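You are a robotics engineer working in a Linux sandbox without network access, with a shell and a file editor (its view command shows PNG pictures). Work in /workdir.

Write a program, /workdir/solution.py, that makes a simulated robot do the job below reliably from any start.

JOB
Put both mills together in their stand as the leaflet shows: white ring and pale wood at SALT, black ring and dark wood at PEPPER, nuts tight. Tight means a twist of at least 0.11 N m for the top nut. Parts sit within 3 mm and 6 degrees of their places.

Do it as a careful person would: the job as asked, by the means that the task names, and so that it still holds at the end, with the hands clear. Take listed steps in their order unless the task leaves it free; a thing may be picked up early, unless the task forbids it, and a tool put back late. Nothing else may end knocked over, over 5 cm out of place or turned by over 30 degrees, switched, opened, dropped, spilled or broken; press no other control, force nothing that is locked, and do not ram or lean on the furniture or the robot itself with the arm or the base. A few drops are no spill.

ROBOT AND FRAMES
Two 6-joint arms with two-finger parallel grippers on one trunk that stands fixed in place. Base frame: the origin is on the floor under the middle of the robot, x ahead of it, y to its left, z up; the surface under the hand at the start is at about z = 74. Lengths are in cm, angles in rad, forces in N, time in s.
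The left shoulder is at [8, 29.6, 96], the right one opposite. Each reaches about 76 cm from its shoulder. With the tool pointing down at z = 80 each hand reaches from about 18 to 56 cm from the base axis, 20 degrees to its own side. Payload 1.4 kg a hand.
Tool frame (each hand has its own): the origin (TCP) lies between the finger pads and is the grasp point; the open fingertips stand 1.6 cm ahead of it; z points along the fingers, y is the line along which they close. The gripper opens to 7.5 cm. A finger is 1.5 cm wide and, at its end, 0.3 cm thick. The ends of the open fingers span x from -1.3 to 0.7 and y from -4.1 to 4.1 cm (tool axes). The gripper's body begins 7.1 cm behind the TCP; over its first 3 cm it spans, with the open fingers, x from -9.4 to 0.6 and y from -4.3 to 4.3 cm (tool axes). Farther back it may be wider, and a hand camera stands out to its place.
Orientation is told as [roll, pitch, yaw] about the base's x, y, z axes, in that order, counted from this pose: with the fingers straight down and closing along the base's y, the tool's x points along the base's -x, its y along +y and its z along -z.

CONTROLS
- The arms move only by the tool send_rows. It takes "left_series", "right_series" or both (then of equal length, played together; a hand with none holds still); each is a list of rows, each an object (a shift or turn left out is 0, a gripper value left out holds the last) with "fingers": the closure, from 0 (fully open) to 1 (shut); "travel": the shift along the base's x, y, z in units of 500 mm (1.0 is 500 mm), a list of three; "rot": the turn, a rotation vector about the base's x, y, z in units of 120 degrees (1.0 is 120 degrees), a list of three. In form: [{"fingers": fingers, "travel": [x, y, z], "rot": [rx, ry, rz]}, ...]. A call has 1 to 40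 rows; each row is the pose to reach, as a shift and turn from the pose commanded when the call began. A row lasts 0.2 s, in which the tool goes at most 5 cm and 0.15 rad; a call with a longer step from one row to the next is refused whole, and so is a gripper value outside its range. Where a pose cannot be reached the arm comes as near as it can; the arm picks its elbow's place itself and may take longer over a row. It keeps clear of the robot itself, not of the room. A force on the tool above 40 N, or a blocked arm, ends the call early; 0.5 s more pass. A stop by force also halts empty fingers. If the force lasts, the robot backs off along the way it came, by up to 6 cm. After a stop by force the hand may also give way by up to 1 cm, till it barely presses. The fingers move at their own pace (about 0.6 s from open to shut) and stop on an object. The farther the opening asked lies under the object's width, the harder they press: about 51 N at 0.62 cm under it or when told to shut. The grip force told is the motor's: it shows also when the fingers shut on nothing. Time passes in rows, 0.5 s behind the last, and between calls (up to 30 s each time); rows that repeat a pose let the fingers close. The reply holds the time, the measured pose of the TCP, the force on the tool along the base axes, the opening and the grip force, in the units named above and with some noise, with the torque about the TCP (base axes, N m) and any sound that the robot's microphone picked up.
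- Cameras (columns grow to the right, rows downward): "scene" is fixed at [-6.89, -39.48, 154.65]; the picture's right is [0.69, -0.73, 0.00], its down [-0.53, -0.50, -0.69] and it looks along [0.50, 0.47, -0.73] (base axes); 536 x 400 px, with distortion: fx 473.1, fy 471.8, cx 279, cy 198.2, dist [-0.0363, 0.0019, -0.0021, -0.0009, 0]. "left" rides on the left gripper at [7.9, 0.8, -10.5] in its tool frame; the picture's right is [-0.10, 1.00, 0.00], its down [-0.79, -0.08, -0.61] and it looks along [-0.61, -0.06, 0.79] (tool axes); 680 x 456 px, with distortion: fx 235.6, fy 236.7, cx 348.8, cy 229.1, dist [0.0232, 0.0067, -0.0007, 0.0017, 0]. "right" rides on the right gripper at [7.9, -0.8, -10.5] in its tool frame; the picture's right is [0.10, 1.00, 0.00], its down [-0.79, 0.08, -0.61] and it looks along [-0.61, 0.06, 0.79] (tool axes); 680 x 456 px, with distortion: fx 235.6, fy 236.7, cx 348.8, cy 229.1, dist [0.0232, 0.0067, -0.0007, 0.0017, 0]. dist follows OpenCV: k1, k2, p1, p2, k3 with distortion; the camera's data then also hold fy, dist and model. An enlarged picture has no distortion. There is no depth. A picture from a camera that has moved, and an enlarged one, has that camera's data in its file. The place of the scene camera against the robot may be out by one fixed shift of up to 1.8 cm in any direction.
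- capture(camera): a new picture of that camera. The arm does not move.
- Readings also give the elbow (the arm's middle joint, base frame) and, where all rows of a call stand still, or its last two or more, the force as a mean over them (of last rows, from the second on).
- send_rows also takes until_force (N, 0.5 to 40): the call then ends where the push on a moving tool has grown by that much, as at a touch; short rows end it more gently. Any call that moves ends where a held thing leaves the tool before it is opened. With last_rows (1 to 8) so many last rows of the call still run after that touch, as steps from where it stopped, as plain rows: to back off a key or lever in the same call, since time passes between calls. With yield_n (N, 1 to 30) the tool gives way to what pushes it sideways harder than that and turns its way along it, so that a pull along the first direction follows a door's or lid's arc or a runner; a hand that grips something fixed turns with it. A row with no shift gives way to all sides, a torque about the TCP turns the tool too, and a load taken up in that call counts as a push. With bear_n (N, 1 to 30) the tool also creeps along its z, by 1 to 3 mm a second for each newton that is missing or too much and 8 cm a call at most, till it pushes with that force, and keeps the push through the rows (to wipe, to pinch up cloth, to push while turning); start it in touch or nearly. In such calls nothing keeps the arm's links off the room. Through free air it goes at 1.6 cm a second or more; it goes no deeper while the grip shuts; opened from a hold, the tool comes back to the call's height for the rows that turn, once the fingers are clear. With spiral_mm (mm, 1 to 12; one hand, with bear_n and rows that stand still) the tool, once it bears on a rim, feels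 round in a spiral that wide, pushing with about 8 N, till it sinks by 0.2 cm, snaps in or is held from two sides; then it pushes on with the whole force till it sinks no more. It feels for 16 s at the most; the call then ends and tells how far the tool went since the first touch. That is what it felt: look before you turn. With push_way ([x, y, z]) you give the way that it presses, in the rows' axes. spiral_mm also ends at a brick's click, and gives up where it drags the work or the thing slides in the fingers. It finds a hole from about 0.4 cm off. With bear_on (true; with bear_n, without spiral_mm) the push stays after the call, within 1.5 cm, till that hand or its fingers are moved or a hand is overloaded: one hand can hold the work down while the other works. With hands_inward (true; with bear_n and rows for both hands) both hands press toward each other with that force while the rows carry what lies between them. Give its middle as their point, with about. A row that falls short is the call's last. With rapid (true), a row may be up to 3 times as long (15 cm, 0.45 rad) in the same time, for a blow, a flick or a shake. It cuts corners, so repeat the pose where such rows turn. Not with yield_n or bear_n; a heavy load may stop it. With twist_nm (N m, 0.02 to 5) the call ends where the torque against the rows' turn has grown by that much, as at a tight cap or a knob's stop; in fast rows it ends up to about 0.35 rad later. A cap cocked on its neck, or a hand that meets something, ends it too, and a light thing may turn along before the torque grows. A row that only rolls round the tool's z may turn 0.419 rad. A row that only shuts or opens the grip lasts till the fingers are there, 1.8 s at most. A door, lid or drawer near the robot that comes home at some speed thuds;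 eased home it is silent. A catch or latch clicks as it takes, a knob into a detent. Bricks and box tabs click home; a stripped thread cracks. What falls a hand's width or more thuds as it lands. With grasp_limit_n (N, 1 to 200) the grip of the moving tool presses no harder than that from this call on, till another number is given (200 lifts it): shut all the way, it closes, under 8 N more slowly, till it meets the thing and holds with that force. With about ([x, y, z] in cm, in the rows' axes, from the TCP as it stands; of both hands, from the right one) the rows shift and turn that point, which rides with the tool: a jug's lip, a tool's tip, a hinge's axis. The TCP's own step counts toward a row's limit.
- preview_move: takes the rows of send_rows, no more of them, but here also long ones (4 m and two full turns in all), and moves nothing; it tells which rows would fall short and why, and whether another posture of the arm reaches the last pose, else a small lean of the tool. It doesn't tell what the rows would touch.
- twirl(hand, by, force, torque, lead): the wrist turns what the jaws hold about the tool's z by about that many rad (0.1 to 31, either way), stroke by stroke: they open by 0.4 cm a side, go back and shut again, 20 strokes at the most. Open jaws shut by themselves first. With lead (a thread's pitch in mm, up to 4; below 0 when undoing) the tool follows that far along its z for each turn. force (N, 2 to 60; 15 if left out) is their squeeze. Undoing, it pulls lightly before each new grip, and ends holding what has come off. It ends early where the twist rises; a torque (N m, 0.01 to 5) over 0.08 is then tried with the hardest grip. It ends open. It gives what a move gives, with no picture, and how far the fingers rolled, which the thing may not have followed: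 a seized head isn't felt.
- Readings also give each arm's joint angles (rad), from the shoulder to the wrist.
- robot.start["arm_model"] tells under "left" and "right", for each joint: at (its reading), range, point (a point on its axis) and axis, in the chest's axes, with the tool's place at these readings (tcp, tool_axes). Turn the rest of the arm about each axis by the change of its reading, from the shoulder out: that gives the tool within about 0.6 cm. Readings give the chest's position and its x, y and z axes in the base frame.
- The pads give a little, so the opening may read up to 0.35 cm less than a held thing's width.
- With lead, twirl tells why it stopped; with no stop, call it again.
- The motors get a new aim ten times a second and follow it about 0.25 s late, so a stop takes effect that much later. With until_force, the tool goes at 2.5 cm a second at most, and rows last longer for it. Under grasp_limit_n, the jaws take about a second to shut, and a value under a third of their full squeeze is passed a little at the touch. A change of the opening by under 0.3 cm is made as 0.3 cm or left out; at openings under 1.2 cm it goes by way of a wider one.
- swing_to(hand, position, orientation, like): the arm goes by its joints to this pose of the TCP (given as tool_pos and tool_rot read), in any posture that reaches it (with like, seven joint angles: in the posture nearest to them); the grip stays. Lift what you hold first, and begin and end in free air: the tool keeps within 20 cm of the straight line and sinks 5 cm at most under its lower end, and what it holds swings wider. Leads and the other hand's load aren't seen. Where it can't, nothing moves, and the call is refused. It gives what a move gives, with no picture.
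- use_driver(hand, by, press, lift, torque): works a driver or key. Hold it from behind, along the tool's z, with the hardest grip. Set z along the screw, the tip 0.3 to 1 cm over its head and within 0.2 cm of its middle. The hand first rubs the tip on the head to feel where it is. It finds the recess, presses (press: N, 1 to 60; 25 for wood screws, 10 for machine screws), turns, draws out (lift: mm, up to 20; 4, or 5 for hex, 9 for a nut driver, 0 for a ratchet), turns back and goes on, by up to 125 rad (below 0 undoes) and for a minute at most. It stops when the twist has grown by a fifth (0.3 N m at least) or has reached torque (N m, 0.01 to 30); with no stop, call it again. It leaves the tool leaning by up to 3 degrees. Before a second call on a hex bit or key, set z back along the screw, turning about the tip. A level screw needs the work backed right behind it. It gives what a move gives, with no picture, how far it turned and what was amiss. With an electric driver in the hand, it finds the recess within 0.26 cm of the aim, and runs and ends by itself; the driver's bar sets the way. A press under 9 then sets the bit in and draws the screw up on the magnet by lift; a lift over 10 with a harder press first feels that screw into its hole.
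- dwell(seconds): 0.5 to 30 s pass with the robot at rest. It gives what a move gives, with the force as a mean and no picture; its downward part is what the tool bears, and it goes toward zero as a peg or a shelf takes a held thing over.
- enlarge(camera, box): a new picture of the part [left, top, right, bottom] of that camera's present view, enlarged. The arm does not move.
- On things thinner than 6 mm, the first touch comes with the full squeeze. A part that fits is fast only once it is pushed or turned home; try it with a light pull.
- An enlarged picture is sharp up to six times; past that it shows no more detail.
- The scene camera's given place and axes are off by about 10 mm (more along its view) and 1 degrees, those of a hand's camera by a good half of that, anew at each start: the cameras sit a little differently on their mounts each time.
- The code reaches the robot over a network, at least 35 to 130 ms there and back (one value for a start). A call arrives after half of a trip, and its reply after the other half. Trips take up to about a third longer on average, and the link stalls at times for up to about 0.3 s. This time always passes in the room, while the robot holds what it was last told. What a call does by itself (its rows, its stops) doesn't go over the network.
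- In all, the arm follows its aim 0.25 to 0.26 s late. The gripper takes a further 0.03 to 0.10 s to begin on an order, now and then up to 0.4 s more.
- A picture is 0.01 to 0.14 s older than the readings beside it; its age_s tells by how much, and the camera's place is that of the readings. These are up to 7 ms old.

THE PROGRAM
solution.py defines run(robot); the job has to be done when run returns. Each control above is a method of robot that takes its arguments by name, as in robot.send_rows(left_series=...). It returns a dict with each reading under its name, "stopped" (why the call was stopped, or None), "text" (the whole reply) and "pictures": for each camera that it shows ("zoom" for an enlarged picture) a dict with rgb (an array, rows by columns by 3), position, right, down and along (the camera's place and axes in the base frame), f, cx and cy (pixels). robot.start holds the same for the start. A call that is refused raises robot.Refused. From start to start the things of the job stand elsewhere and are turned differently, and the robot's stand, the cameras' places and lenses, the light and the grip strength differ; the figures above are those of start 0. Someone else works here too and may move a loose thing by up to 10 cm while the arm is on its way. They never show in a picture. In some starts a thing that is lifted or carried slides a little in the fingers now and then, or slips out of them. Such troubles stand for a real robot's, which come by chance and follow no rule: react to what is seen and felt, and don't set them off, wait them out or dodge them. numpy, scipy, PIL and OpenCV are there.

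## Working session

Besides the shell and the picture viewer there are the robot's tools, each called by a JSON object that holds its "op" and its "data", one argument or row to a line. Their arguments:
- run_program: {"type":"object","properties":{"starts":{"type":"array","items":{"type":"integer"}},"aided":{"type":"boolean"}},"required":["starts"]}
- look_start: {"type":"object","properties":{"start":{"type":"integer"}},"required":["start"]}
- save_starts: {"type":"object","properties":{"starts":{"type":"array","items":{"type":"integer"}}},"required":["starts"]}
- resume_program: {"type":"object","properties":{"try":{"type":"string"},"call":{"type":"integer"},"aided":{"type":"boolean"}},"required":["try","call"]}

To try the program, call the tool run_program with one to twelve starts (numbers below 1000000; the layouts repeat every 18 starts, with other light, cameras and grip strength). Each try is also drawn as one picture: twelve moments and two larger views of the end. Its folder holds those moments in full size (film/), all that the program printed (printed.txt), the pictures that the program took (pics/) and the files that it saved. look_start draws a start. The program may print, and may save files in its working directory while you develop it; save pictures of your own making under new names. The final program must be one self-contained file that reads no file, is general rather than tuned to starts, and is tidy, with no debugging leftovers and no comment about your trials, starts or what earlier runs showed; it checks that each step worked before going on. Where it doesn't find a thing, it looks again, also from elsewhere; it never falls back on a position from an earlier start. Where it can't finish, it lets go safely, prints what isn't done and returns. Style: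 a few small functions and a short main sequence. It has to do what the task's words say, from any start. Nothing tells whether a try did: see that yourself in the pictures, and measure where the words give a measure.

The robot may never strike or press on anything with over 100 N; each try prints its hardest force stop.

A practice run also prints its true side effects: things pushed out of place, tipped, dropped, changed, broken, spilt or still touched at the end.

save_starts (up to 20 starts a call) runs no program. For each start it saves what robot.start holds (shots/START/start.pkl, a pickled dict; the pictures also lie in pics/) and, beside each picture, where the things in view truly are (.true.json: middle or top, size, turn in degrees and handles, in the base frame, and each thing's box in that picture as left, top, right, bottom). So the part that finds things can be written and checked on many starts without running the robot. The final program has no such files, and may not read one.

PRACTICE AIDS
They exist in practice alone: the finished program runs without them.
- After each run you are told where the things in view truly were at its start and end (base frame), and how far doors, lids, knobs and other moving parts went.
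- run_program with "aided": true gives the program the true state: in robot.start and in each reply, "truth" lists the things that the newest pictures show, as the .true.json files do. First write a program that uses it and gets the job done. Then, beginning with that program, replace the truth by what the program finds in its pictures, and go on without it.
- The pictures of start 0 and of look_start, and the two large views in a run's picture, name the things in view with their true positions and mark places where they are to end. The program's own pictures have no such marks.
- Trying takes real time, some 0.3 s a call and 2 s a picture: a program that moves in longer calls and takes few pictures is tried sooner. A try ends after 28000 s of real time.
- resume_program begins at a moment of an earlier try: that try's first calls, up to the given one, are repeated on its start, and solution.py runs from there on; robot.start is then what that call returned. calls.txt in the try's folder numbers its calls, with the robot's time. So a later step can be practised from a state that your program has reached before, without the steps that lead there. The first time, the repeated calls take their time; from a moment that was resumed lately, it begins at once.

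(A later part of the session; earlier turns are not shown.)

```bash
cd /workdir && cat src/10_geom.py src/20_arm.py src/25_shapes.py
```

```text
from copy import copy
from itertools import islice
from types import SimpleNamespace

import cv2
import numpy as np
from scipy.linalg import block_diag
from scipy.optimize import least_squares
from scipy.spatial import ConvexHull, HalfspaceIntersection
from scipy.spatial.transform import Rotation

# Lengths are in cm and angles in rad. A pose is a 4 x 4 matrix; most helpers also take stacks of them.

TABLE = 74.0
UP = np.array([0.0, 0.0, 1.0])
rad = np.radians
inv = np.linalg.inv
norm = np.linalg.norm


def shift(x=0.0, y=0.0, z=0.0):
    xyz = np.stack(np.broadcast_arrays(x, y, z), -1)
    T = np.tile(np.eye(4), xyz.shape[:-1] + (1, 1))
    T[..., :3, 3] = xyz
    return T


def spin(axis, angle):
    """A turn about the x (0), y (1) or z (2) axis."""
    i, j = (axis + 1) % 3, (axis + 2) % 3
    T = np.tile(np.eye(4), np.shape(angle) + (1, 1))
    T[..., i, i] = T[..., j, j] = np.cos(angle)
    T[..., j, i] = np.sin(angle)
    T[..., i, j] = -np.sin(angle)
    return T


def from_twist(v):
    """The pose of a shift v[:3] and a rotation vector v[3:]."""
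    v = np.asarray(v, float)
    T = shift(v[..., 0], v[..., 1], v[..., 2])
    T[..., :3, :3] = Rotation.from_rotvec(v[..., 3:].reshape(-1, 3)).as_matrix().reshape(v.shape[:-1] + (3, 3))
    return T


def to_twist(T):
    turn = Rotation.from_matrix(T[..., :3, :3].reshape(-1, 3, 3)).as_rotvec()
    return np.concatenate([T[..., :3, 3], turn.reshape(T.shape[:-2] + (3,))], -1)


def carry(T, points):
    """Points given in the frame T, in T's parent frame."""
    return points @ np.swapaxes(T[..., :3, :3], -1, -2) + T[..., None, :3, 3]


def adjoint(T):
    """Maps a small twist in the frame T to the same motion in T's parent frame."""
    R, p = T[:3, :3], T[:3, 3]
    return np.block([[R, np.cross(p, R.T).T], [np.zeros((3, 3)), R]])


def jacobian(function, x, step=1e-4):
    here = function(x)
    return np.stack([(function(x + step * d) - here) / step for d in np.eye(len(x))], -1)


def unit(v):
    return v / (norm(v, axis=-1, keepdims=True) + 1e-12)


def grid(*axes):
    return np.stack(np.meshgrid(*axes, indexing="ij"), -1).reshape(-1, len(axes))


def wrap(angle, period=2 * np.pi):
    return (angle + period / 2) % period - period / 2


def upright(foot, yaw):
    return shift(*np.moveaxis(np.asarray(foot, float), -1, 0)) @ spin(2, yaw)


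def yaw_of(T):
    return np.arctan2(T[..., 1, 0], T[..., 0, 0])


FINGERS_DOWN = spin(1, np.pi)


def hand_pose(position, heading, tilt):
    """The tool with level jaws, its fingers raised by tilt from straight down towards heading."""
    return upright(position, heading) @ spin(1, -tilt) @ FINGERS_DOWN


# ---------------------------------------------------------------- kinematics

SHOULDERS = {"left": np.array([6.0, 30.0, 96.0]), "right": np.array([6.0, -30.0, 96.0])}
UPPER_ARM, FOREARM, WRIST, ELBOW_BEND = 26.40, 25.22, 7.39, 0.2402
FLANGE_TO_TOOL = FINGERS_DOWN @ shift(4.39, 0, 16.64)
JOINT_AXES = (2, 1, 1, 1, 0, 2)
LINKS = (shift(), shift(2), shift(z=UPPER_ARM) @ spin(1, -ELBOW_BEND),
         shift(z=FOREARM) @ spin(1, ELBOW_BEND - np.pi), shift(z=-WRIST), shift())
JOINT_LOW = np.array([-2.5, -1.536, 0.035, -1.536, -1.536, -2.059])
JOINT_HIGH = np.array([2.5, 2.059, 3.054, 1.536, 1.536, 2.059])


def joint_frames(side, q, links=LINKS):
    """The frames of the six joints and, last, of the tool."""
    frames = [shift(*SHOULDERS[side])]
    for j, axis in enumerate(JOINT_AXES):
        frames.append(frames[-1] @ links[j] @ spin(axis, q[..., j]))
    return frames[1:] + [frames[-1] @ FLANGE_TO_TOOL]


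def joint_angles(side, T, least_bend=0.0):
    """Joint angles for tool poses, and how much of the arm's stretch is left (negative: out of reach)."""
    flange = T @ inv(FLANGE_TO_TOOL)
    x, y, z = np.moveaxis(flange[..., :3, 3] - SHOULDERS[side], -1, 0)
    heading = np.arctan2(y, x)
    M = spin(2, -heading) @ flange
    pitch = np.arctan2(M[..., 0, 2], M[..., 2, 2])
    sway = np.arcsin(np.clip(-M[..., 1, 2], -1, 1))
    roll = np.arctan2(M[..., 1, 0], M[..., 1, 1])
    out, up = np.hypot(x, y) - 2 + WRIST * np.sin(pitch), z + WRIST * np.cos(pitch)
    span = np.hypot(out, up)
    elbow = np.arccos(np.clip((span ** 2 - UPPER_ARM ** 2 - FOREARM ** 2) / (2 * UPPER_ARM * FOREARM), -1, np.cos(least_bend)))
    lift = np.arctan2(out, up) - np.arctan2(FOREARM * np.sin(elbow), UPPER_ARM + FOREARM * np.cos(elbow))
    wrist = np.pi + pitch - lift - elbow - ELBOW_BEND
    return np.stack([heading, lift, elbow + ELBOW_BEND, wrist, sway, roll], -1), UPPER_ARM + FOREARM - span


# ---------------------------------------------------------------- arms

# The readings' errors: shift and turn of the arm's foot, six joint offsets, sag of four joints, and a shift
# and turn of the tool on its flange. ERROR_MEAN and ERROR_SPREAD are what is assumed before measuring.
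ERROR_MEAN = np.r_[np.zeros(12), -0.007, 0, -0.004, -0.007, np.zeros(6)]
ERROR_SPREAD = np.r_[1.2, 1.2, 0.8, 0.012, 0.015, 0.003, 0.008, 0.008, 0.008, 0.05, 0.05, 0.06,
                     [0.004] * 4, [0.05] * 3, [0.005] * 3]
SHOULDER_PLAY = 0.0022
DEAD_ZONE = np.array([0.0035, 0.008, 0.0075, 0.005, 0.005, 0.005])
DEAD_ZONE_PER_CM = np.array([0, 0.00036, 0, 0, 0, 0])
LEAST_BEND = 0.41  # a straighter arm shakes
FULL_OPENING = 7.5


def true_pose(side, reading, errors, slack=0.0):
    """Where the tool is when the motors tell the pose reading; slack (-1 to 1) is the first joint's play."""
    q = joint_angles(side, reading)[0]
    frames = joint_frames(side, q)
    weight = (frames[5] @ shift(z=-8))[..., :3, 3]
    levers = np.stack([np.cross(frames[j][..., :3, JOINT_AXES[j]], weight - frames[j][..., :3, 3])[..., 2] / length
                       for j, length in ((1, 50), (2, 30), (3, 10), (4, 10))], -1)
    q = q + errors[6:12]
    q[..., 1:5] += errors[12:16] * levers
    q[..., 0] -= SHOULDER_PLAY * slack
    return joint_frames(side, q, (from_twist(errors[:6]),) + LINKS[1:])[-1] @ from_twist(errors[16:])


def displaced(T, step):
    """T moved by step[:3] and turned about its own origin by step[3:], both in base axes."""
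    moved = from_twist(step)
    moved[..., :3, :3] = moved[..., :3, :3] @ T[..., :3, :3]
    moved[..., :3, 3] += T[..., :3, 3]
    return moved


def displacement(start, end):
    step = to_twist(end @ inv(start))
    step[..., :3] = end[..., :3, 3] - start[..., :3, 3]
    return step


def straight(start, end, step=1.0, turn=0.06):
    """Poses along the straight way from start (left out) to end."""
    way = displacement(start, end)
    count = int(max(norm(way[:3]) / step, norm(way[3:]) / turn)) + 1
    return displaced(start, np.linspace(0, 1, count + 1)[1:, None] * way)


def lead(side, q, trend):
    """How far the aim of the joints has to run ahead of them for friction to let them follow the trend."""
    reach = norm(joint_frames(side, q)[-1][..., :2, 3] - SHOULDERS[side][:2], axis=-1)
    dead_zone = DEAD_ZONE + np.maximum(reach - 33, 0)[..., None] * DEAD_ZONE_PER_CM
    return dead_zone * np.tanh(trend / 0.003)


class Trouble(Exception):
    """A step did not work."""


class Link:
    """The robot, with its newest readings."""

    def __init__(self, robot):
        self.robot, self.now = robot, dict(robot.start)
        self.arms = [Arm(self, side) for side in SHOULDERS]

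    def call(self, control, **arguments):
        reply = getattr(self.robot, control)(**arguments)
        self.now.update(reply)
        return reply


class Arm:
    """One arm with its camera. Poses are true poses, as far as the calibration knows them."""

    def __init__(self, link, side):
        self.link, self.side = link, side
        self.errors, self.slack, self.ahead = ERROR_MEAN.copy(), 0.0, np.zeros(6)
        self.lens = link.now["pictures"][side]
        self.given_mount = inv(self.reading) @ camera_pose(self.lens)
        self.mount = self.given_mount.copy()
        self.table_tint, self.held, self.hold, self.in_hand = None, None, None, None

    @property
    def other(self):
        return self.link.arms[self is self.link.arms[0]]

    def read(self, name):
        return self.link.now[f"{self.side}_{name}"]

    @property
    def reading(self):
        T = shift(*self.read("tool_pos"))
        T[:3, :3] = Rotation.from_euler("xyz", self.read("tool_rot")).as_matrix()
        return T @ FINGERS_DOWN

    @property
    def pose(self):
        return true_pose(self.side, self.reading, self.errors, self.slack)

    @property
    def width(self):
        return self.read("width")

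    @property
    def joints(self):
        return joint_angles(self.side, self.reading)[0]

    def as_read(self, poses):
        """What the motors tell when the tool is at these poses."""
        reading = poses
        for _ in range(3):
            reading = displaced(reading, displacement(self.as_true(reading), poses))
        return reading

    def as_true(self, readings):
        return true_pose(self.side, readings, self.errors, self.slack)

    def joints_for(self, poses):
        return joint_angles(self.side, self.as_read(poses), LEAST_BEND)[0]

    def pose_at(self, q):
        return self.as_true(joint_frames(self.side, q)[-1])

    def send(self, steps, fingers=None, **options):
        """Plays rows (shift and turn from the present aim); tells whether they ended at a rising twist or fell short."""
        rows = [dict(travel=(s[:3] / 50).tolist(), rot=(s[3:] / rad(120)).tolist()) for s in steps]
        if fingers is not None:
            rows = [dict(row, fingers=fingers) for row in rows]
        before = self.joints[0]
        reply = self.link.call("send_rows", **{self.side + "_series": rows}, **options)
        self.slack = float(np.clip(self.slack + (self.joints[0] - before) / SHOULDER_PLAY, -1, 1))
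        stop = reply["stopped"] or ""
        ending = "twist" if "torque grew" in stop else "short" if "short by" in reply["text"] else None
        if ending or stop:
            self.ahead = np.zeros(6)
        if stop and ending != "twist":
            raise Trouble(f"the {self.side} arm was stopped ({stop})")
        return ending

    def drive(self, path, touching=False, **options):
        """Takes the joints along the path, aiming ahead by what friction holds back. Unless the hand touches
        something, a part of the miss is put down to the load and allowed for from then on."""
        way = np.vstack([self.joints] * 3 + [path])
        aims = path + lead(self.side, path, way[3:] - way[:-3])
        corners = joint_frames(self.side, np.vstack([self.joints + self.ahead, aims]))[-1]
        poses = np.concatenate([corners[:1]] + [straight(a, b, 4.5, 0.14) for a, b in zip(corners, corners[1:])])
        for first in range(0, len(poses) - 1, 40):
            ending = self.send(displacement(poses[first], poses[first + 1:first + 41]), **options)
            if ending:
                return ending
        self.ahead = aims[-1] - self.joints - (0 if touching else 0.35) * (path[-1] - self.joints)
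        return None

    def follow(self, poses, **options):
        return self.drive(self.joints_for(poses), **options)

    def move(self, goal, step=1.2, **options):
        return self.follow(straight(self.pose, goal, step), **options)

    @property
    def part_pose(self):
        return self.pose @ self.in_hand

    def holding(self, poses):
        """The tool's poses that have the held part at these poses."""
        return poses @ inv(self.in_hand)

    def relax(self):
        """Stops pushing on whatever the hand touches."""
        self.drive(self.joints[None], touching=True)

    def settle(self, goal, point, within, tries=10):
        """Corrects till the given point of the tool is within that distance, sideways, of its place at the goal.
        Every move misses a little; small misses are mended with the three big joints alone."""
        for _ in range(tries):
            off = displacement(self.pose @ shift(*point), goal @ shift(*point))
            if norm(off[:2]) < within and abs(off[2]) < within + 0.15 and norm(off[3:]) < 0.018:
                return True
            q = self.joints
            if norm(off[3:]) > 0.014:
                change = self.joints_for(goal) - q
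            else:
                slope = jacobian(lambda q: carry(self.pose_at(q), np.array([point]))[0], q)[:, :3]
                change = np.r_[np.linalg.solve(slope.T @ slope + 9 * np.eye(3), slope.T @ off[:3]), 0, 0, 0]
            change[0] += SHOULDER_PLAY * np.tanh(abs(change[0]) / 0.002) * (np.sign(change[0]) - self.slack)
            self.drive((q + change)[None])
        return False

    def open_to(self, width):
        self.send(np.zeros((2, 6)), fingers=float(np.clip(1 - width / FULL_OPENING, 0, 1)))

    def grip(self, force):
        self.send(np.zeros((3, 6)), fingers=1.0, grasp_limit_n=force)

    def enlarge(self, middle, share):
        """A picture without distortion of that share of the camera's view; middle runs from 0 to 1."""
        middle = np.clip(middle, share / 2, 1 - share / 2)
        box = np.r_[middle - share / 2, middle + share / 2] * np.tile(self.lens["rgb"].shape[1::-1], 2)
        reply = self.link.call("enlarge", camera=self.side, box=box.round(1).tolist())
        return View(reply["pictures"]["zoom"], self.pose @ self.mount, self)

    def look(self, point, size):
        """A picture of a field size cm high round the point."""
        lens, (x, y, z) = self.lens, carry(inv(self.pose @ self.mount), np.array([point]))[0]
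        ray = np.array([x, y]) / max(z, 1.0)
        ray *= 1 + lens["dist"][0] * (ray @ ray) + lens["dist"][1] * (ray @ ray) ** 2
        share = lens["f"] * size * norm([x, y, z]) / max(z, 1.0) ** 2 / len(lens["rgb"])
        return self.enlarge((lens["f"] * ray + [lens["cx"], lens["cy"]]) / lens["rgb"].shape[1::-1], np.clip(share, 1 / 6, 1))


# ---------------------------------------------------------------- shapes
# A shape tells its edges as seen from an eye in its own frame: points, their tangents and, where that is
# known, the direction in which the picture gets brighter.

def polyline(corners, spacing):
    """Points at about the spacing along a line through the corners, and their tangents."""
    corners = np.asarray(corners, float)
    steps = np.diff(corners, axis=0)
    length = np.r_[0, np.cumsum(norm(steps, axis=1))]
    count = max(1, int(length[-1] / spacing))
    at = (np.arange(count) + 0.5) * length[-1] / count
    piece = np.searchsorted(length, at) - 1
    tangents = unit(steps)[piece]
    return corners[piece] + tangents * (at - length[piece])[:, None], tangents


def square(half, centre):
    return centre + half * np.array([[1, 1, 0], [-1, 1, 0], [-1, -1, 0], [1, -1, 0], [1, 1, 0]])


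def joined(pieces):
    return tuple(np.concatenate(column) for column in zip(*pieces))


class StandShape:
    """The stand; its origin is the middle of its top."""
    HALF, CORNER, SOCKET_HALF, PLATE, HEIGHT = (11.2, 5.2), 1.84, 1.266, 0.76, 2.0
    middle, radius, spacing = np.zeros(3), HALF[0], 0.25

    def __init__(self, sockets):
        self.sockets = sockets

    def edges(self, eye, spacing):
        angles = np.linspace(0, np.pi / 2, 9) + np.pi / 2 * np.arange(4)[:, None]
        centres = np.array([[1, 1], [-1, 1], [-1, -1], [1, -1]]) * np.subtract(self.HALF, self.CORNER)
        rim = (centres[:, None] + self.CORNER * np.dstack([np.cos(angles), np.sin(angles)])).reshape(-1, 2)
        points, tangents = polyline(np.c_[rim, np.zeros(len(rim))][np.r_[:len(rim), 0]], spacing)
        inward = np.cross(UP, tangents)
        pieces = [(points, tangents, inward)]
        facing = ((points - eye) * inward).sum(1) > 0.2 * eye[2]
        pieces.append((points[facing] - self.PLATE * UP, tangents[facing], inward[facing]))
        for socket in self.sockets:
            points, tangents = polyline(square(self.SOCKET_HALF, socket), spacing / 1.5)
            pieces.append((points, tangents, np.cross(tangents, UP)))
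        return joined(pieces)


class Fingers:
    """The two fingers in the tool's frame: wedges whose flat inner faces are width apart."""
    FRONT, TIP, BASE = 0.62, 1.6, -6.3
    BACK = np.array([[-0.55, 1.55], [-2.1, -0.2], [-9.4, -5.3], [-9.4, -6.3]])
    THICKNESS = np.array([[0.275, 1.6], [0.735, -1.0], [2.4, -5.8]])
    middle, spacing = np.zeros(3), 0.05

    def __init__(self, width):
        self.half = width / 2

    def back(self, z):
        return np.interp(-z, -self.BACK[:, 1], self.BACK[:, 0])

    def thickness(self, z):
        return np.interp(-z, -self.THICKNESS[:, 1], self.THICKNESS[:, 0])

    def edges(self, eye, spacing):
        pieces = []
        for side in (-1, 1):
            outer = [[self.FRONT, side * (self.half + self.thickness(z)), z] for z in (1.3, -0.8)]
            inner = [[self.back(z), side * self.half, z] for z in (1.35, -0.1)]
            tip = [[x, side * self.half, self.TIP] for x in (0.3, -0.4)]
            end = [[self.FRONT, side * (self.half + y), self.TIP] for y in (0.06, 0.22)]
            for line, brighter in ((outer, (0, side, 0)), (inner, (0, -side, 0)), (tip, UP), (end, UP)):
                points, tangents = polyline(line, spacing / (3 if line is end else 1))
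                pieces.append((points, tangents, np.tile(brighter, (len(points), 1))))
        return joined(pieces)

    def hides(self, eye, points, margin):
        way = points[:, None] + unit(eye - points)[:, None] * np.r_[0:4:0.12, 4:30:0.4][:, None]
        x, y, z = np.moveaxis(way, -1, 0)
        finger = (abs(y) > self.half - margin) & (abs(y) < self.half + self.thickness(z) + margin)
        body = (abs(y) < 4.6) & (z < self.BASE)
        return ((finger | body) & (z < self.TIP + margin) & (z > -20)
                & (x < self.FRONT + margin) & (x > self.back(z) - margin)).any(1)


class Turned:
    """A body of revolution. Its profile runs (radius, height) from the foot up the outside to the top;
    creases are the numbers of the profile's corners that show as a line against the body itself."""
    spacing = 0.04

    def __init__(self, profile, creases=(), bore=0.0):
        self.profile, self.creases, self.bore = np.array(profile, float), creases, bore
        self.radius, self.height = self.profile.max(0)
        self.middle = UP * self.height / 2
        heights = np.linspace(0, self.height, 100)
        self.heart = UP * np.average(heights, weights=np.interp(heights, *self.profile.T[::-1]) ** 2)

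    def rests(self):
        """The poses in which it can rest on the table with its heart over the origin, upright first."""
        section = np.vstack([self.profile, self.profile * [-1, 1]]) - self.heart[1:]
        hull, poses = ConvexHull(section), []
        for ends, (outward, upward, offset) in zip(section[hull.simplices], hull.equations):
            along = ends @ [-upward, outward]
            if outward > -1e-6 and along.min() < -0.2 and along.max() > 0.2:
                poses.append(shift(z=TABLE - offset) @ spin(1, np.arctan2(abs(outward), -upward)) @ shift(*-self.heart))
        return sorted(poses, key=lambda T: -T[2, 2])

    def lying(self):
        return min(self.rests(), key=lambda T: abs(T[2, 2]))

    def hides(self, eye, points, margin):
        rays = unit(eye - points)
        nearest = ((self.middle - points) * rays).sum(1, keepdims=True)
        steps = np.maximum(nearest + np.linspace(-1, 1, 90) * np.hypot(self.radius, self.height / 2), 0.05)
        x, y, z = np.moveaxis(points[:, None] + rays[:, None] * steps[..., None], -1, 0)
        radius = np.interp(z, self.profile[:, 1], self.profile[:, 0])
        return ((z > -margin) & (z < self.height + margin) & (np.hypot(x, y) < radius + margin)).any(1)

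    def edges(self, eye, spacing):
        corners = np.vstack([[0, 0], self.profile, [0, self.height]])
        normals = unit(np.diff(corners, axis=0))[:, ::-1] * [1, -1]
        distance, bearing = np.hypot(*eye[:2]), np.arctan2(eye[1], eye[0])

        def faces_eye(k, angles):
            return (normals[k, 0] * (distance * np.cos(angles - bearing) - corners[k, 0])
                    + normals[k, 1] * (eye[2] - corners[k, 1])) > 0

        def circle(radius, z):
            angles = np.linspace(0, 2 * np.pi, int(2 * np.pi * radius / spacing) + 4, endpoint=False)
            outward = np.c_[np.cos(angles), np.sin(angles), 0 * angles]
            return angles, radius * outward + z * UP, np.cross(UP, outward)

        pieces = []
        for k in range(1, len(corners) - 1):
            angles, points, tangents = circle(*corners[k])
            below, above = faces_eye(k - 1, angles), faces_eye(k, angles)
            keep = (below != above) | (below & above & (k - 1 in self.creases))
            pieces.append((points[keep], tangents[keep]))
            if abs(normals[k, 0]) > 0.05:
                cosine = (corners[k, 0] - normals[k, 1] / normals[k, 0] * (eye[2] - corners[k, 1])) / distance
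                for angle in bearing + np.array([-1, 1]) * np.arccos(cosine) if abs(cosine) < 1 else ():
                    ends = corners[k:k + 2, [0, 0, 1]] * [np.cos(angle), np.sin(angle), 1]
                    pieces.append(polyline(ends, spacing))
        if self.bore and eye[2] > self.height + 0.1 * distance:
            pieces.append(circle(self.bore, self.height)[1:])
        points, tangents = joined(pieces)
        keep = ~self.hides(eye, points, -0.02)
        return points[keep], tangents[keep], np.zeros((keep.sum(), 3))


class Spindle(Turned):
    """A turned rod, burr and flange on a square foot, which takes the place of the profile's first piece."""

    def __init__(self, profile, creases, half, chamfer):
        super().__init__(profile, creases)
        self.half, self.chamfer, self.flange = half, chamfer, self.profile[1, 1]
        self.foot = SimpleNamespace(edges=self.foot_edges, middle=np.zeros(3), spacing=self.spacing)

    def foot_edges(self, eye, spacing):
        corners = square(self.half, UP * self.chamfer)
        facing = (corners[:-1] + corners[1:])[:, :2] @ eye[:2] > 2 * self.half ** 2 + 0.3 * norm(eye[:2])
        lines = [corners[k:k + 2] for k in range(4) if facing[k]]
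        lines += [[corners[k], [*corners[k, :2], self.flange]] for k in range(4) if facing[k] != facing[k - 1]]
        points, tangents = joined([polyline(line, spacing) for line in lines or [corners]])
        keep = ~self.hides(eye, points, 0.0)
        return points[keep], tangents[keep], np.zeros((keep.sum(), 3))

    def edges(self, eye, spacing):
        turned = super().edges(eye, spacing)
        keep = turned[0][:, 2] > self.flange - 0.01
        return joined([[column[keep] for column in turned], self.foot_edges(eye, spacing)])


# The sockets stand off the middle, away from the words; as these are read, SALT is on the left, at -x.
SOCKETS = np.array([[-5.8, 0.6, 0], [5.8, 0.6, 0]])
STAND, STAND_TURNED, STAND_OUTLINE = StandShape(SOCKETS), StandShape(-SOCKETS), StandShape([])
SPINDLE = Spindle([(1.0, 0.0), (1.0, 0.81), (1.75, 0.81), (1.75, 1.11), (1.25, 1.11), (1.25, 1.5), (0.6, 2.7),
                   (0.3, 2.7), (0.3, 15.02), (0.18, 15.2)], creases=(3,), half=1.205, chamfer=0.12)
RING = Turned([(1.77, 0.0), (1.9, 0.05), (1.9, 1.4), (1.75, 1.6)], creases=(3,), bore=1.31)
BARREL = Turned([(2.57, 0.0), (2.69, 0.22), (2.69, 2.03), (2.15, 4.95), (2.095, 5.7), (2.15, 6.32), (2.49, 8.78),
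                 (2.44, 9.6), (2.29, 9.8)], bore=1.33)
HEAD = Turned([(0.935, 0.0), (1.11, 0.19), (1.11, 0.8), (2.1, 0.8), (2.57, 1.59), (2.595, 2.77), (2.415, 3.26),
               (1.69, 4.26), (1.4, 4.4)], bore=0.335)
NUT = Turned([(0.535, 0.0), (1.077, 0.305), (1.077, 1.41), (0.8, 1.8)], creases=(3,))
```

```bash
cd /workdir && cat src/30_vision.py src/40_calib.py
```

```text
# ---------------------------------------------------------------- fitting outlines to pictures

def camera_pose(picture):
    T = shift(*picture["position"])
    T[:3, :3] = Rotation.from_matrix(np.transpose([picture[k] for k in ("right", "down", "along")])).as_matrix()
    return T


def blur(image, sigma):
    return cv2.GaussianBlur(image, (0, 0), sigma)


def sample(image, pixels, outside=0.0):
    """The image at pixel positions (an array of rows x columns x 2), interpolated."""
    return cv2.remap(image, pixels.astype(np.float32), None, cv2.INTER_LINEAR, borderValue=(outside,) * 3)


def tints(rgb):
    """Colours in units of how much the table's own colour varies."""
    red, green, blue = np.moveaxis(np.log(rgb + 8), -1, 0)
    return np.stack([(green - red) / 0.04, (green - blue) / 0.09, green / 0.8], -1)


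class View:
    """A picture, with the pose of its camera and the fingers of both hands as they then were."""

    def __init__(self, picture, pose, arm):
        self.rgb = np.asarray(picture["rgb"], np.float32)
        self.f, self.centre = picture["f"], np.array([picture["cx"], picture["cy"]])
        self.pose, self.size, self.table_tint = pose, np.array(self.rgb.shape[1::-1]), arm.table_tint
        self.fingers = [(Fingers(hand.width), hand.pose) for hand in (arm, arm.other)]
        red, green, blue = np.moveaxis(self.rgb, -1, 0)
        self.features = blur(np.dstack([(red + green + blue) / 3, 1.5 * (red - green), 0.7 * (green - blue)]), 0.8)

    @property
    def eye(self):
        return self.pose[:3, 3]

    def project(self, points):
        local = carry(inv(self.pose), points)
        return self.centre + self.f * local[..., :2] / np.maximum(local[..., 2:], 0.1)

    def rays(self, pixels):
        local = np.concatenate([(pixels - self.centre) / self.f, np.ones(pixels.shape[:-1] + (1,))], -1)
        return local @ self.pose[:3, :3].T

    def at_height(self, pixels, z):
        rays = self.rays(pixels)
        return self.eye + rays * ((z - self.eye[2]) / np.minimum(rays[..., 2], -1e-3))[..., None]

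    def shows(self, pixels, border=4):
        return np.all((pixels > border) & (pixels < self.size - 1 - border), -1)

    def covered(self):
        """1 where the picture shows something other than the table, else 0."""
        return (norm(tints(blur(self.rgb, 1.3)) - self.table_tint, axis=-1) > 1.2).astype(np.float32)

    def edge_field(self, tolerance):
        """Direction of the edges within the tolerance (pixels) as cosine and sine of twice their angle."""
        smooth = blur(self.features, 0.5 + tolerance / 4)
        dy, dx = np.gradient(smooth, axis=(0, 1))
        xx, yy, xy = (blur((a * b).sum(-1), tolerance / 2) for a, b in ((dx, dx), (dy, dy), (dx, dy)))
        return np.dstack([xx - yy, 2 * xy]) / (xx + yy + (6 / (1 + tolerance / 2)) ** 2)[..., None]


class Trace:
    """The visible edges of a shape at the pose T in a view, and how they move with a small change of T."""

    def __init__(self, view, shape, T, hiders=()):
        eye = carry(inv(T), view.eye[None])[0]
        self.scale = view.f / max(carry(inv(view.pose) @ T, shape.middle[None])[0, 2], 1.0)
        points, tangents, brighter = shape.edges(eye, max(5 / self.scale, shape.spacing))
        world = carry(T, points)
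        keep = view.shows(view.project(world))
        for hider, place in hiders:
            keep &= ~hider.hides(carry(inv(place), view.eye[None])[0], carry(inv(place), world), 0.12)
        self.visible = keep.mean() if len(keep) else 0.0
        points, tangents, brighter, world = points[keep], tangents[keep], brighter[keep], world[keep]
        self.points, self.pixels = points, view.project(world)

        def flow(direction):
            return (view.project(world + 1e-3 * direction @ T[:3, :3].T) - self.pixels) * 1e3

        self.along = unit(flow(tangents))
        self.normals = self.along[:, ::-1] * [1, -1]
        self.polarity = np.sign(np.round((flow(brighter) * self.normals).sum(-1), 3))
        self.flows = np.stack([flow(a) for a in np.eye(3)] + [flow(np.cross(a, points)) for a in np.eye(3)], -1)
        self.slopes = np.einsum("nk,nkj->nj", self.normals, self.flows)

    def peaks(self, view, reach):
        """Edges across the trace within reach: their offsets in pixels and strengths from 0 to 1."""
        offsets = np.arange(-reach - 2, reach + 2.1)
        lines = self.pixels[:, None] + offsets[:, None] * self.normals[:, None]
        values = np.mean([sample(view.features, lines + k * self.along[:, None], np.nan) for k in (-1.5, 0, 1.5)], 0)
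        change = np.nan_to_num(values[:, 2:] - values[:, :-2]) / 2
        power = norm(change, axis=-1)
        before, here, after = power[:, :-2], power[:, 1:-1], power[:, 2:]
        where = offsets[2:-2] + np.clip(0.5 * (before - after) / (before - 2 * here + after - 1e-6), -0.5, 0.5)
        proper = (here >= before) & (here > after) & (change[:, 1:-1, 0] * self.polarity[:, None] >= 0)
        return where, proper * here ** 2 / (here ** 2 + 2.0 ** 2)


def seek(view, shape, T, cov, hiders):
    """Slides the shape's outline over the picture, and tries its two most uncertain other changes, as far as
    cov allows. Returns the pose that best meets edges, and how near that is in pixels."""
    trace = Trace(view, shape, T, hiders)
    if len(trace.pixels) < 12:
        return T, 0.0
    flow = trace.flows.mean(0)
    slide = flow @ cov @ flow.T + np.eye(2)
    gain = cov @ flow.T @ inv(slide)
    root = np.linalg.cholesky(cov - gain @ flow @ cov + 1e-12 * np.eye(6))
    _, sizes, modes = np.linalg.svd(trace.slopes @ root / np.sqrt(len(trace.pixels)), full_matrices=False)
    tolerance = float(np.clip(max(sizes[0] / 4, sizes[1] / 2, norm(sizes[2:])), 1.5, 9))
    stride = int(max(1, tolerance * 0.7))
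    rx, ry = (np.clip(3.5 * np.sqrt(np.diag(slide)), 4, 220) // stride * stride).astype(int)
    field = np.pad(view.edge_field(tolerance), ((ry, ry), (rx, rx), (0, 0)))
    shifts = np.dstack(np.meshgrid(np.arange(-rx, rx + 1, stride), np.arange(-ry, ry + 1, stride)))
    unlikely = np.einsum("abi,ij,abj->ab", shifts, inv(slide), shifts)
    points, normals = trace.points[::len(trace.points) // 80 + 1], trace.normals[::len(trace.points) // 80 + 1]
    directions = np.c_[normals[:, 0] ** 2 - normals[:, 1] ** 2, 2 * normals.prod(1)].astype(np.float32)
    counts = np.minimum(np.round(1.5 * sizes[:2] / tolerance - 0.3), (6, 3))
    best = (-np.inf, T)
    for amounts in grid(*(np.arange(-n, n + 1) * 3 / (n + 0.5) for n in counts)):
        change = root @ modes[:2].T @ amounts
        pixels = np.clip(view.project(carry(T @ from_twist(change), points)).round().astype(int), 0, view.size - 1)
        score = sum(field[v:v + 2 * ry + 1:stride, u:u + 2 * rx + 1:stride] @ direction
                    for (u, v), direction in zip(pixels, directions))
        score = score / len(points) - 0.004 * (unlikely + amounts @ amounts)
        if score.max() > best[0]:
            best = score.max(), T @ from_twist(change + gain @ shifts.reshape(-1, 2)[score.argmax()])
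    return best[1], tolerance


class Fit:
    """The pose of a shape that lays its outline on the picture's edges, starting from the pose T whose
    uncertainty (shift and turn in its own axes) is cov. quality is the share of the outline that was met."""

    def __init__(self, view, shape, T, cov, hiders=()):
        self.pose, self.cov, self.information, self.quality, self.visible = T, cov, np.zeros((6, 6)), 0.0, 0.0
        pose, tolerance = seek(view, shape, T, cov, hiders)
        for width in np.geomspace(max(1.5 * tolerance, 1.0), 0.8, 5):
            trace = Trace(view, shape, pose, hiders)
            if len(trace.pixels) < 12:
                return
            where, strength = trace.peaks(view, int(3 * width + 2))
            noise = max(width, 0.012 * trace.scale) ** 2 * max(1.0, len(where) / 60)
            before, step = to_twist(inv(T) @ pose), np.zeros(6)
            for _ in range(6):
                share = strength * np.exp(-0.5 * ((where - (trace.slopes @ step)[:, None]) / width) ** 2)
                share /= share.sum(1, keepdims=True) + 0.1
                information = (trace.slopes.T * share.sum(1)) @ trace.slopes / noise
                pull = trace.slopes.T @ (share * where).sum(1) / noise - inv(cov) @ before
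                step = np.linalg.solve(information + inv(cov), pull)
            pose = pose @ from_twist(step)
        near = abs(where - (trace.slopes @ step)[:, None]) < max(1.2, 0.025 * trace.scale)
        self.pose, self.information, self.cov = pose, information, inv(information + inv(cov))
        self.quality, self.visible = (strength * near).max(1).mean(), trace.visible


def spread(*deviations):
    return np.diag(np.square(np.hstack(deviations)))


def loose(pose, pivot, shifts, turns):
    """The uncertainty of a pose that may be shifted along the pivot's axes and turned about them."""
    lever = adjoint(inv(pose) @ pivot)
    return lever @ spread(shifts, turns) @ lever.T


class Guess:
    """Where a shape is thought to be; radius is that of the piece whose size in a picture tells its distance."""
    MET, SURE, GOOD = 0.55, 0.66, 0.78

    def __init__(self, shape, pose, cov, radius=None):
        self.shape, self.pose, self.cov, self.radius, self.qualities = shape, pose, cov, radius or shape.radius, []

    @property
    def middle(self):
        return carry(self.pose, self.shape.middle[None])[0]

    @property
    def quality(self):
        return max(self.qualities, default=0)

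    def blur_error(self, view):
        """The shift along the line of sight that the blur of an outline can feign, in the shape's own axes."""
        sight = self.middle - view.eye
        return (0.05 * unit(sight) + 0.7 * sight * (sight @ view.pose[:3, 2]) / (view.f * self.radius)) @ self.pose[:3, :3]


def measure(views, guesses, hiders):
    """Corrects the guesses so that they fit the views; hiders(view, guess) tells what may be in the way.
    The first view's camera is trusted. Each further one may be a little off, by the same for all guesses."""
    size, cov = 6 * len(guesses), block_diag(*[guess.cov for guess in guesses])
    for rank, view in enumerate(map(copy, views)):
        anchor, doubt = shift(*guesses[0].middle), 1.0 if rank else 0.01
        cov = block_diag(cov[:size, :size], doubt ** 2 * spread([0.25] * 3, [0.005] * 3))
        for k, guess in enumerate(guesses):
            slope = np.c_[np.eye(size)[6 * k:6 * k + 6], adjoint(inv(guess.pose) @ anchor)]
            sight = np.r_[guess.blur_error(view), 0, 0, 0]
            prior = slope @ cov @ slope.T + np.outer(sight, sight) + spread([0.01] * 3, [0.001] * 3)
            fit = Fit(view, guess.shape, guess.pose, prior, hiders(view, guess))
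            guess.qualities.append(fit.quality)
            if fit.quality > Guess.MET:
                gain = cov @ slope.T @ inv(prior)
                *changes, offset = from_twist((gain @ to_twist(inv(guess.pose) @ fit.pose)).reshape(-1, 6))
                cov = cov - gain @ (prior - fit.cov) @ gain.T
                view.pose = anchor @ inv(anchor @ offset) @ view.pose
                for other, change in zip(guesses, changes):
                    other.pose = other.pose @ change


# ---------------------------------------------------------------- calibration

def measure_mount(arm):
    """Finds how the camera sits on the hand from its pictures of the fingers, and the table's colour in it."""
    arm.table_tint = np.median(tints(arm.enlarge(np.array([0.5, 0.25]), 0.4).rgb), axis=(0, 1))
    turn = adjoint(shift(*arm.mount[:3, 3]))
    cov = turn @ spread([0.55] * 3, [0.009] * 3) @ turn.T
    for width in (2.6, 6.0, 4.0):
        arm.open_to(width)
        view = arm.look(carry(arm.pose, np.array([[-0.3, 0, 0.6]]))[0], 0.67 * (width + 3.5))
        fit = Fit(view, Fingers(arm.width), arm.pose, cov)
        if fit.quality > 0.6:
            arm.mount = inv(fit.pose) @ view.pose
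            cov = fit.cov + spread([0.02] * 3, [0.001] * 3)


def fit_stand(view, pose, cov):
    """Fits the stand both ways round; returns the better fit, and by how much the given way is the better one."""
    rough = Fit(view, STAND_OUTLINE, pose, cov, view.fingers).pose
    fits = [Fit(view, shape, rough, spread([0.2] * 3, [0.015] * 3), view.fingers) for shape in (STAND, STAND_TURNED)]
    return max(fits, key=lambda fit: fit.quality), fits[0].quality - fits[1].quality


class Calibration:
    """Works out the errors of both arms' readings, and where the stand is, from pictures of the stand. It also
    collects the table's colours beside it, and votes on whether the stand is the right way round."""
    NOISE = spread([0.03] * 3, [0.0008] * 3)

    def __init__(self, arms, stand):
        self.arms, self.sights, self.votes, self.tints = arms, [], 0.0, {side: [] for side in SHOULDERS}
        self.mean = np.r_[stand[:2, 3], yaw_of(stand), ERROR_MEAN, ERROR_MEAN]
        self.deviation = np.r_[3.0, 3.0, 0.1, ERROR_SPREAD, ERROR_SPREAD]
        self.x, self.cov = self.mean.copy(), spread(self.deviation)

    def errors(self, x, side):
        return x[3:].reshape(2, -1)[int(side == "right")]

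    def stand(self, x=None):
        x = self.x if x is None else x
        return shift(x[0], x[1], TABLE + STAND.HEIGHT) @ spin(2, x[2])

    def stand_from_tool(self, x, side, reading, slack):
        return inv(true_pose(side, reading, self.errors(x, side), slack)) @ self.stand(x)

    def observe(self, arm):
        """Takes one more picture of the stand into account; tells whether the stand was where it should be."""
        state, back = (arm.side, arm.reading, arm.slack), inv(self.stand()) @ arm.pose
        slope = jacobian(lambda x: to_twist(back @ self.stand_from_tool(x, *state)), self.x)
        noise = adjoint(back) @ self.NOISE @ adjoint(back).T
        doubt = slope @ self.cov @ slope.T + 9 * noise
        view = arm.look(self.stand()[:3, 3], 19 + 3 * np.sqrt(np.trace(doubt[:3, :3])))
        fit, vote = fit_stand(view, self.stand(), doubt)
        if fit.quality < 0.72 or fit.visible < 0.6:
            return False
        self.votes += vote
        self.sights.append((*state, inv(fit.pose) @ arm.pose, inv(np.linalg.cholesky(fit.cov + noise))))
        self.solve()
        beside = view.project(carry(fit.pose, grid(np.arange(-15, 16.0), [-10, -9, 9, 10], [-STAND.HEIGHT])))
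        self.tints[arm.side] += list(tints(sample(view.rgb, beside[None]))[0, view.shows(beside)])
        return True

    def solve(self):
        groups = [(side, *map(np.array, zip(*[s[1:] for s in self.sights if s[0] == side])))
                  for side in {s[0] for s in self.sights}]

        def misfit(z):
            x = self.mean + z * self.deviation
            rows = [np.einsum("nij,nj->ni", whiten, to_twist(seen @ self.stand_from_tool(x, side, reading, slack)))
                    for side, reading, slack, seen, whiten in groups]
            return np.r_[np.concatenate(rows).ravel(), z]

        result = least_squares(misfit, (self.x - self.mean) / self.deviation, loss="soft_l1", f_scale=2.5, max_nfev=6)
        self.x = self.mean + result.x * self.deviation
        self.cov = inv(result.jac.T @ result.jac) * np.outer(self.deviation, self.deviation)
        for arm in self.arms:
            arm.errors = self.errors(self.x, arm.side)


def calibration_poses(arm, stand, count):
    """Poses high over the table that show the stand, in postures as different as can be."""
    heading = np.arctan2(*(stand - SHOULDERS[arm.side])[1::-1])
    turn, reach, z, aim, tilt, roll = np.random.default_rng(0).uniform(
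        [-0.35, 25, 95, -1.0, -0.1, -0.2], [0.35, 58, 102, 1.0, 0.8, 0.2], (4000, 6)).T
    places = np.c_[SHOULDERS[arm.side][:2] + reach[:, None] * np.c_[np.cos(heading + turn), np.sin(heading + turn)], z]
    poses = hand_pose(places, heading + turn + aim, tilt) @ spin(2, roll)
    q, room = joint_room(arm, poses)
    x, y, depth = carry(inv(poses @ arm.mount), stand[None])[:, 0].T
    good = (room > 1) & (abs(x / depth) < 0.6) & (abs(y / depth + 0.48) < 0.2) & (depth > 0)
    good &= (poses @ arm.mount)[:, 2, 3] - stand[2] > 0.55 * depth
    poses, q = poses[good], q[good] * [2, 1, 1, 1, 1, 0.7]
    chosen = [norm(q - q.mean(0), axis=1).argmin()]
    while len(chosen) < count:
        chosen.append(norm(q[:, None] - q[chosen], axis=-1).min(1).argmax())
    return poses[chosen]
```

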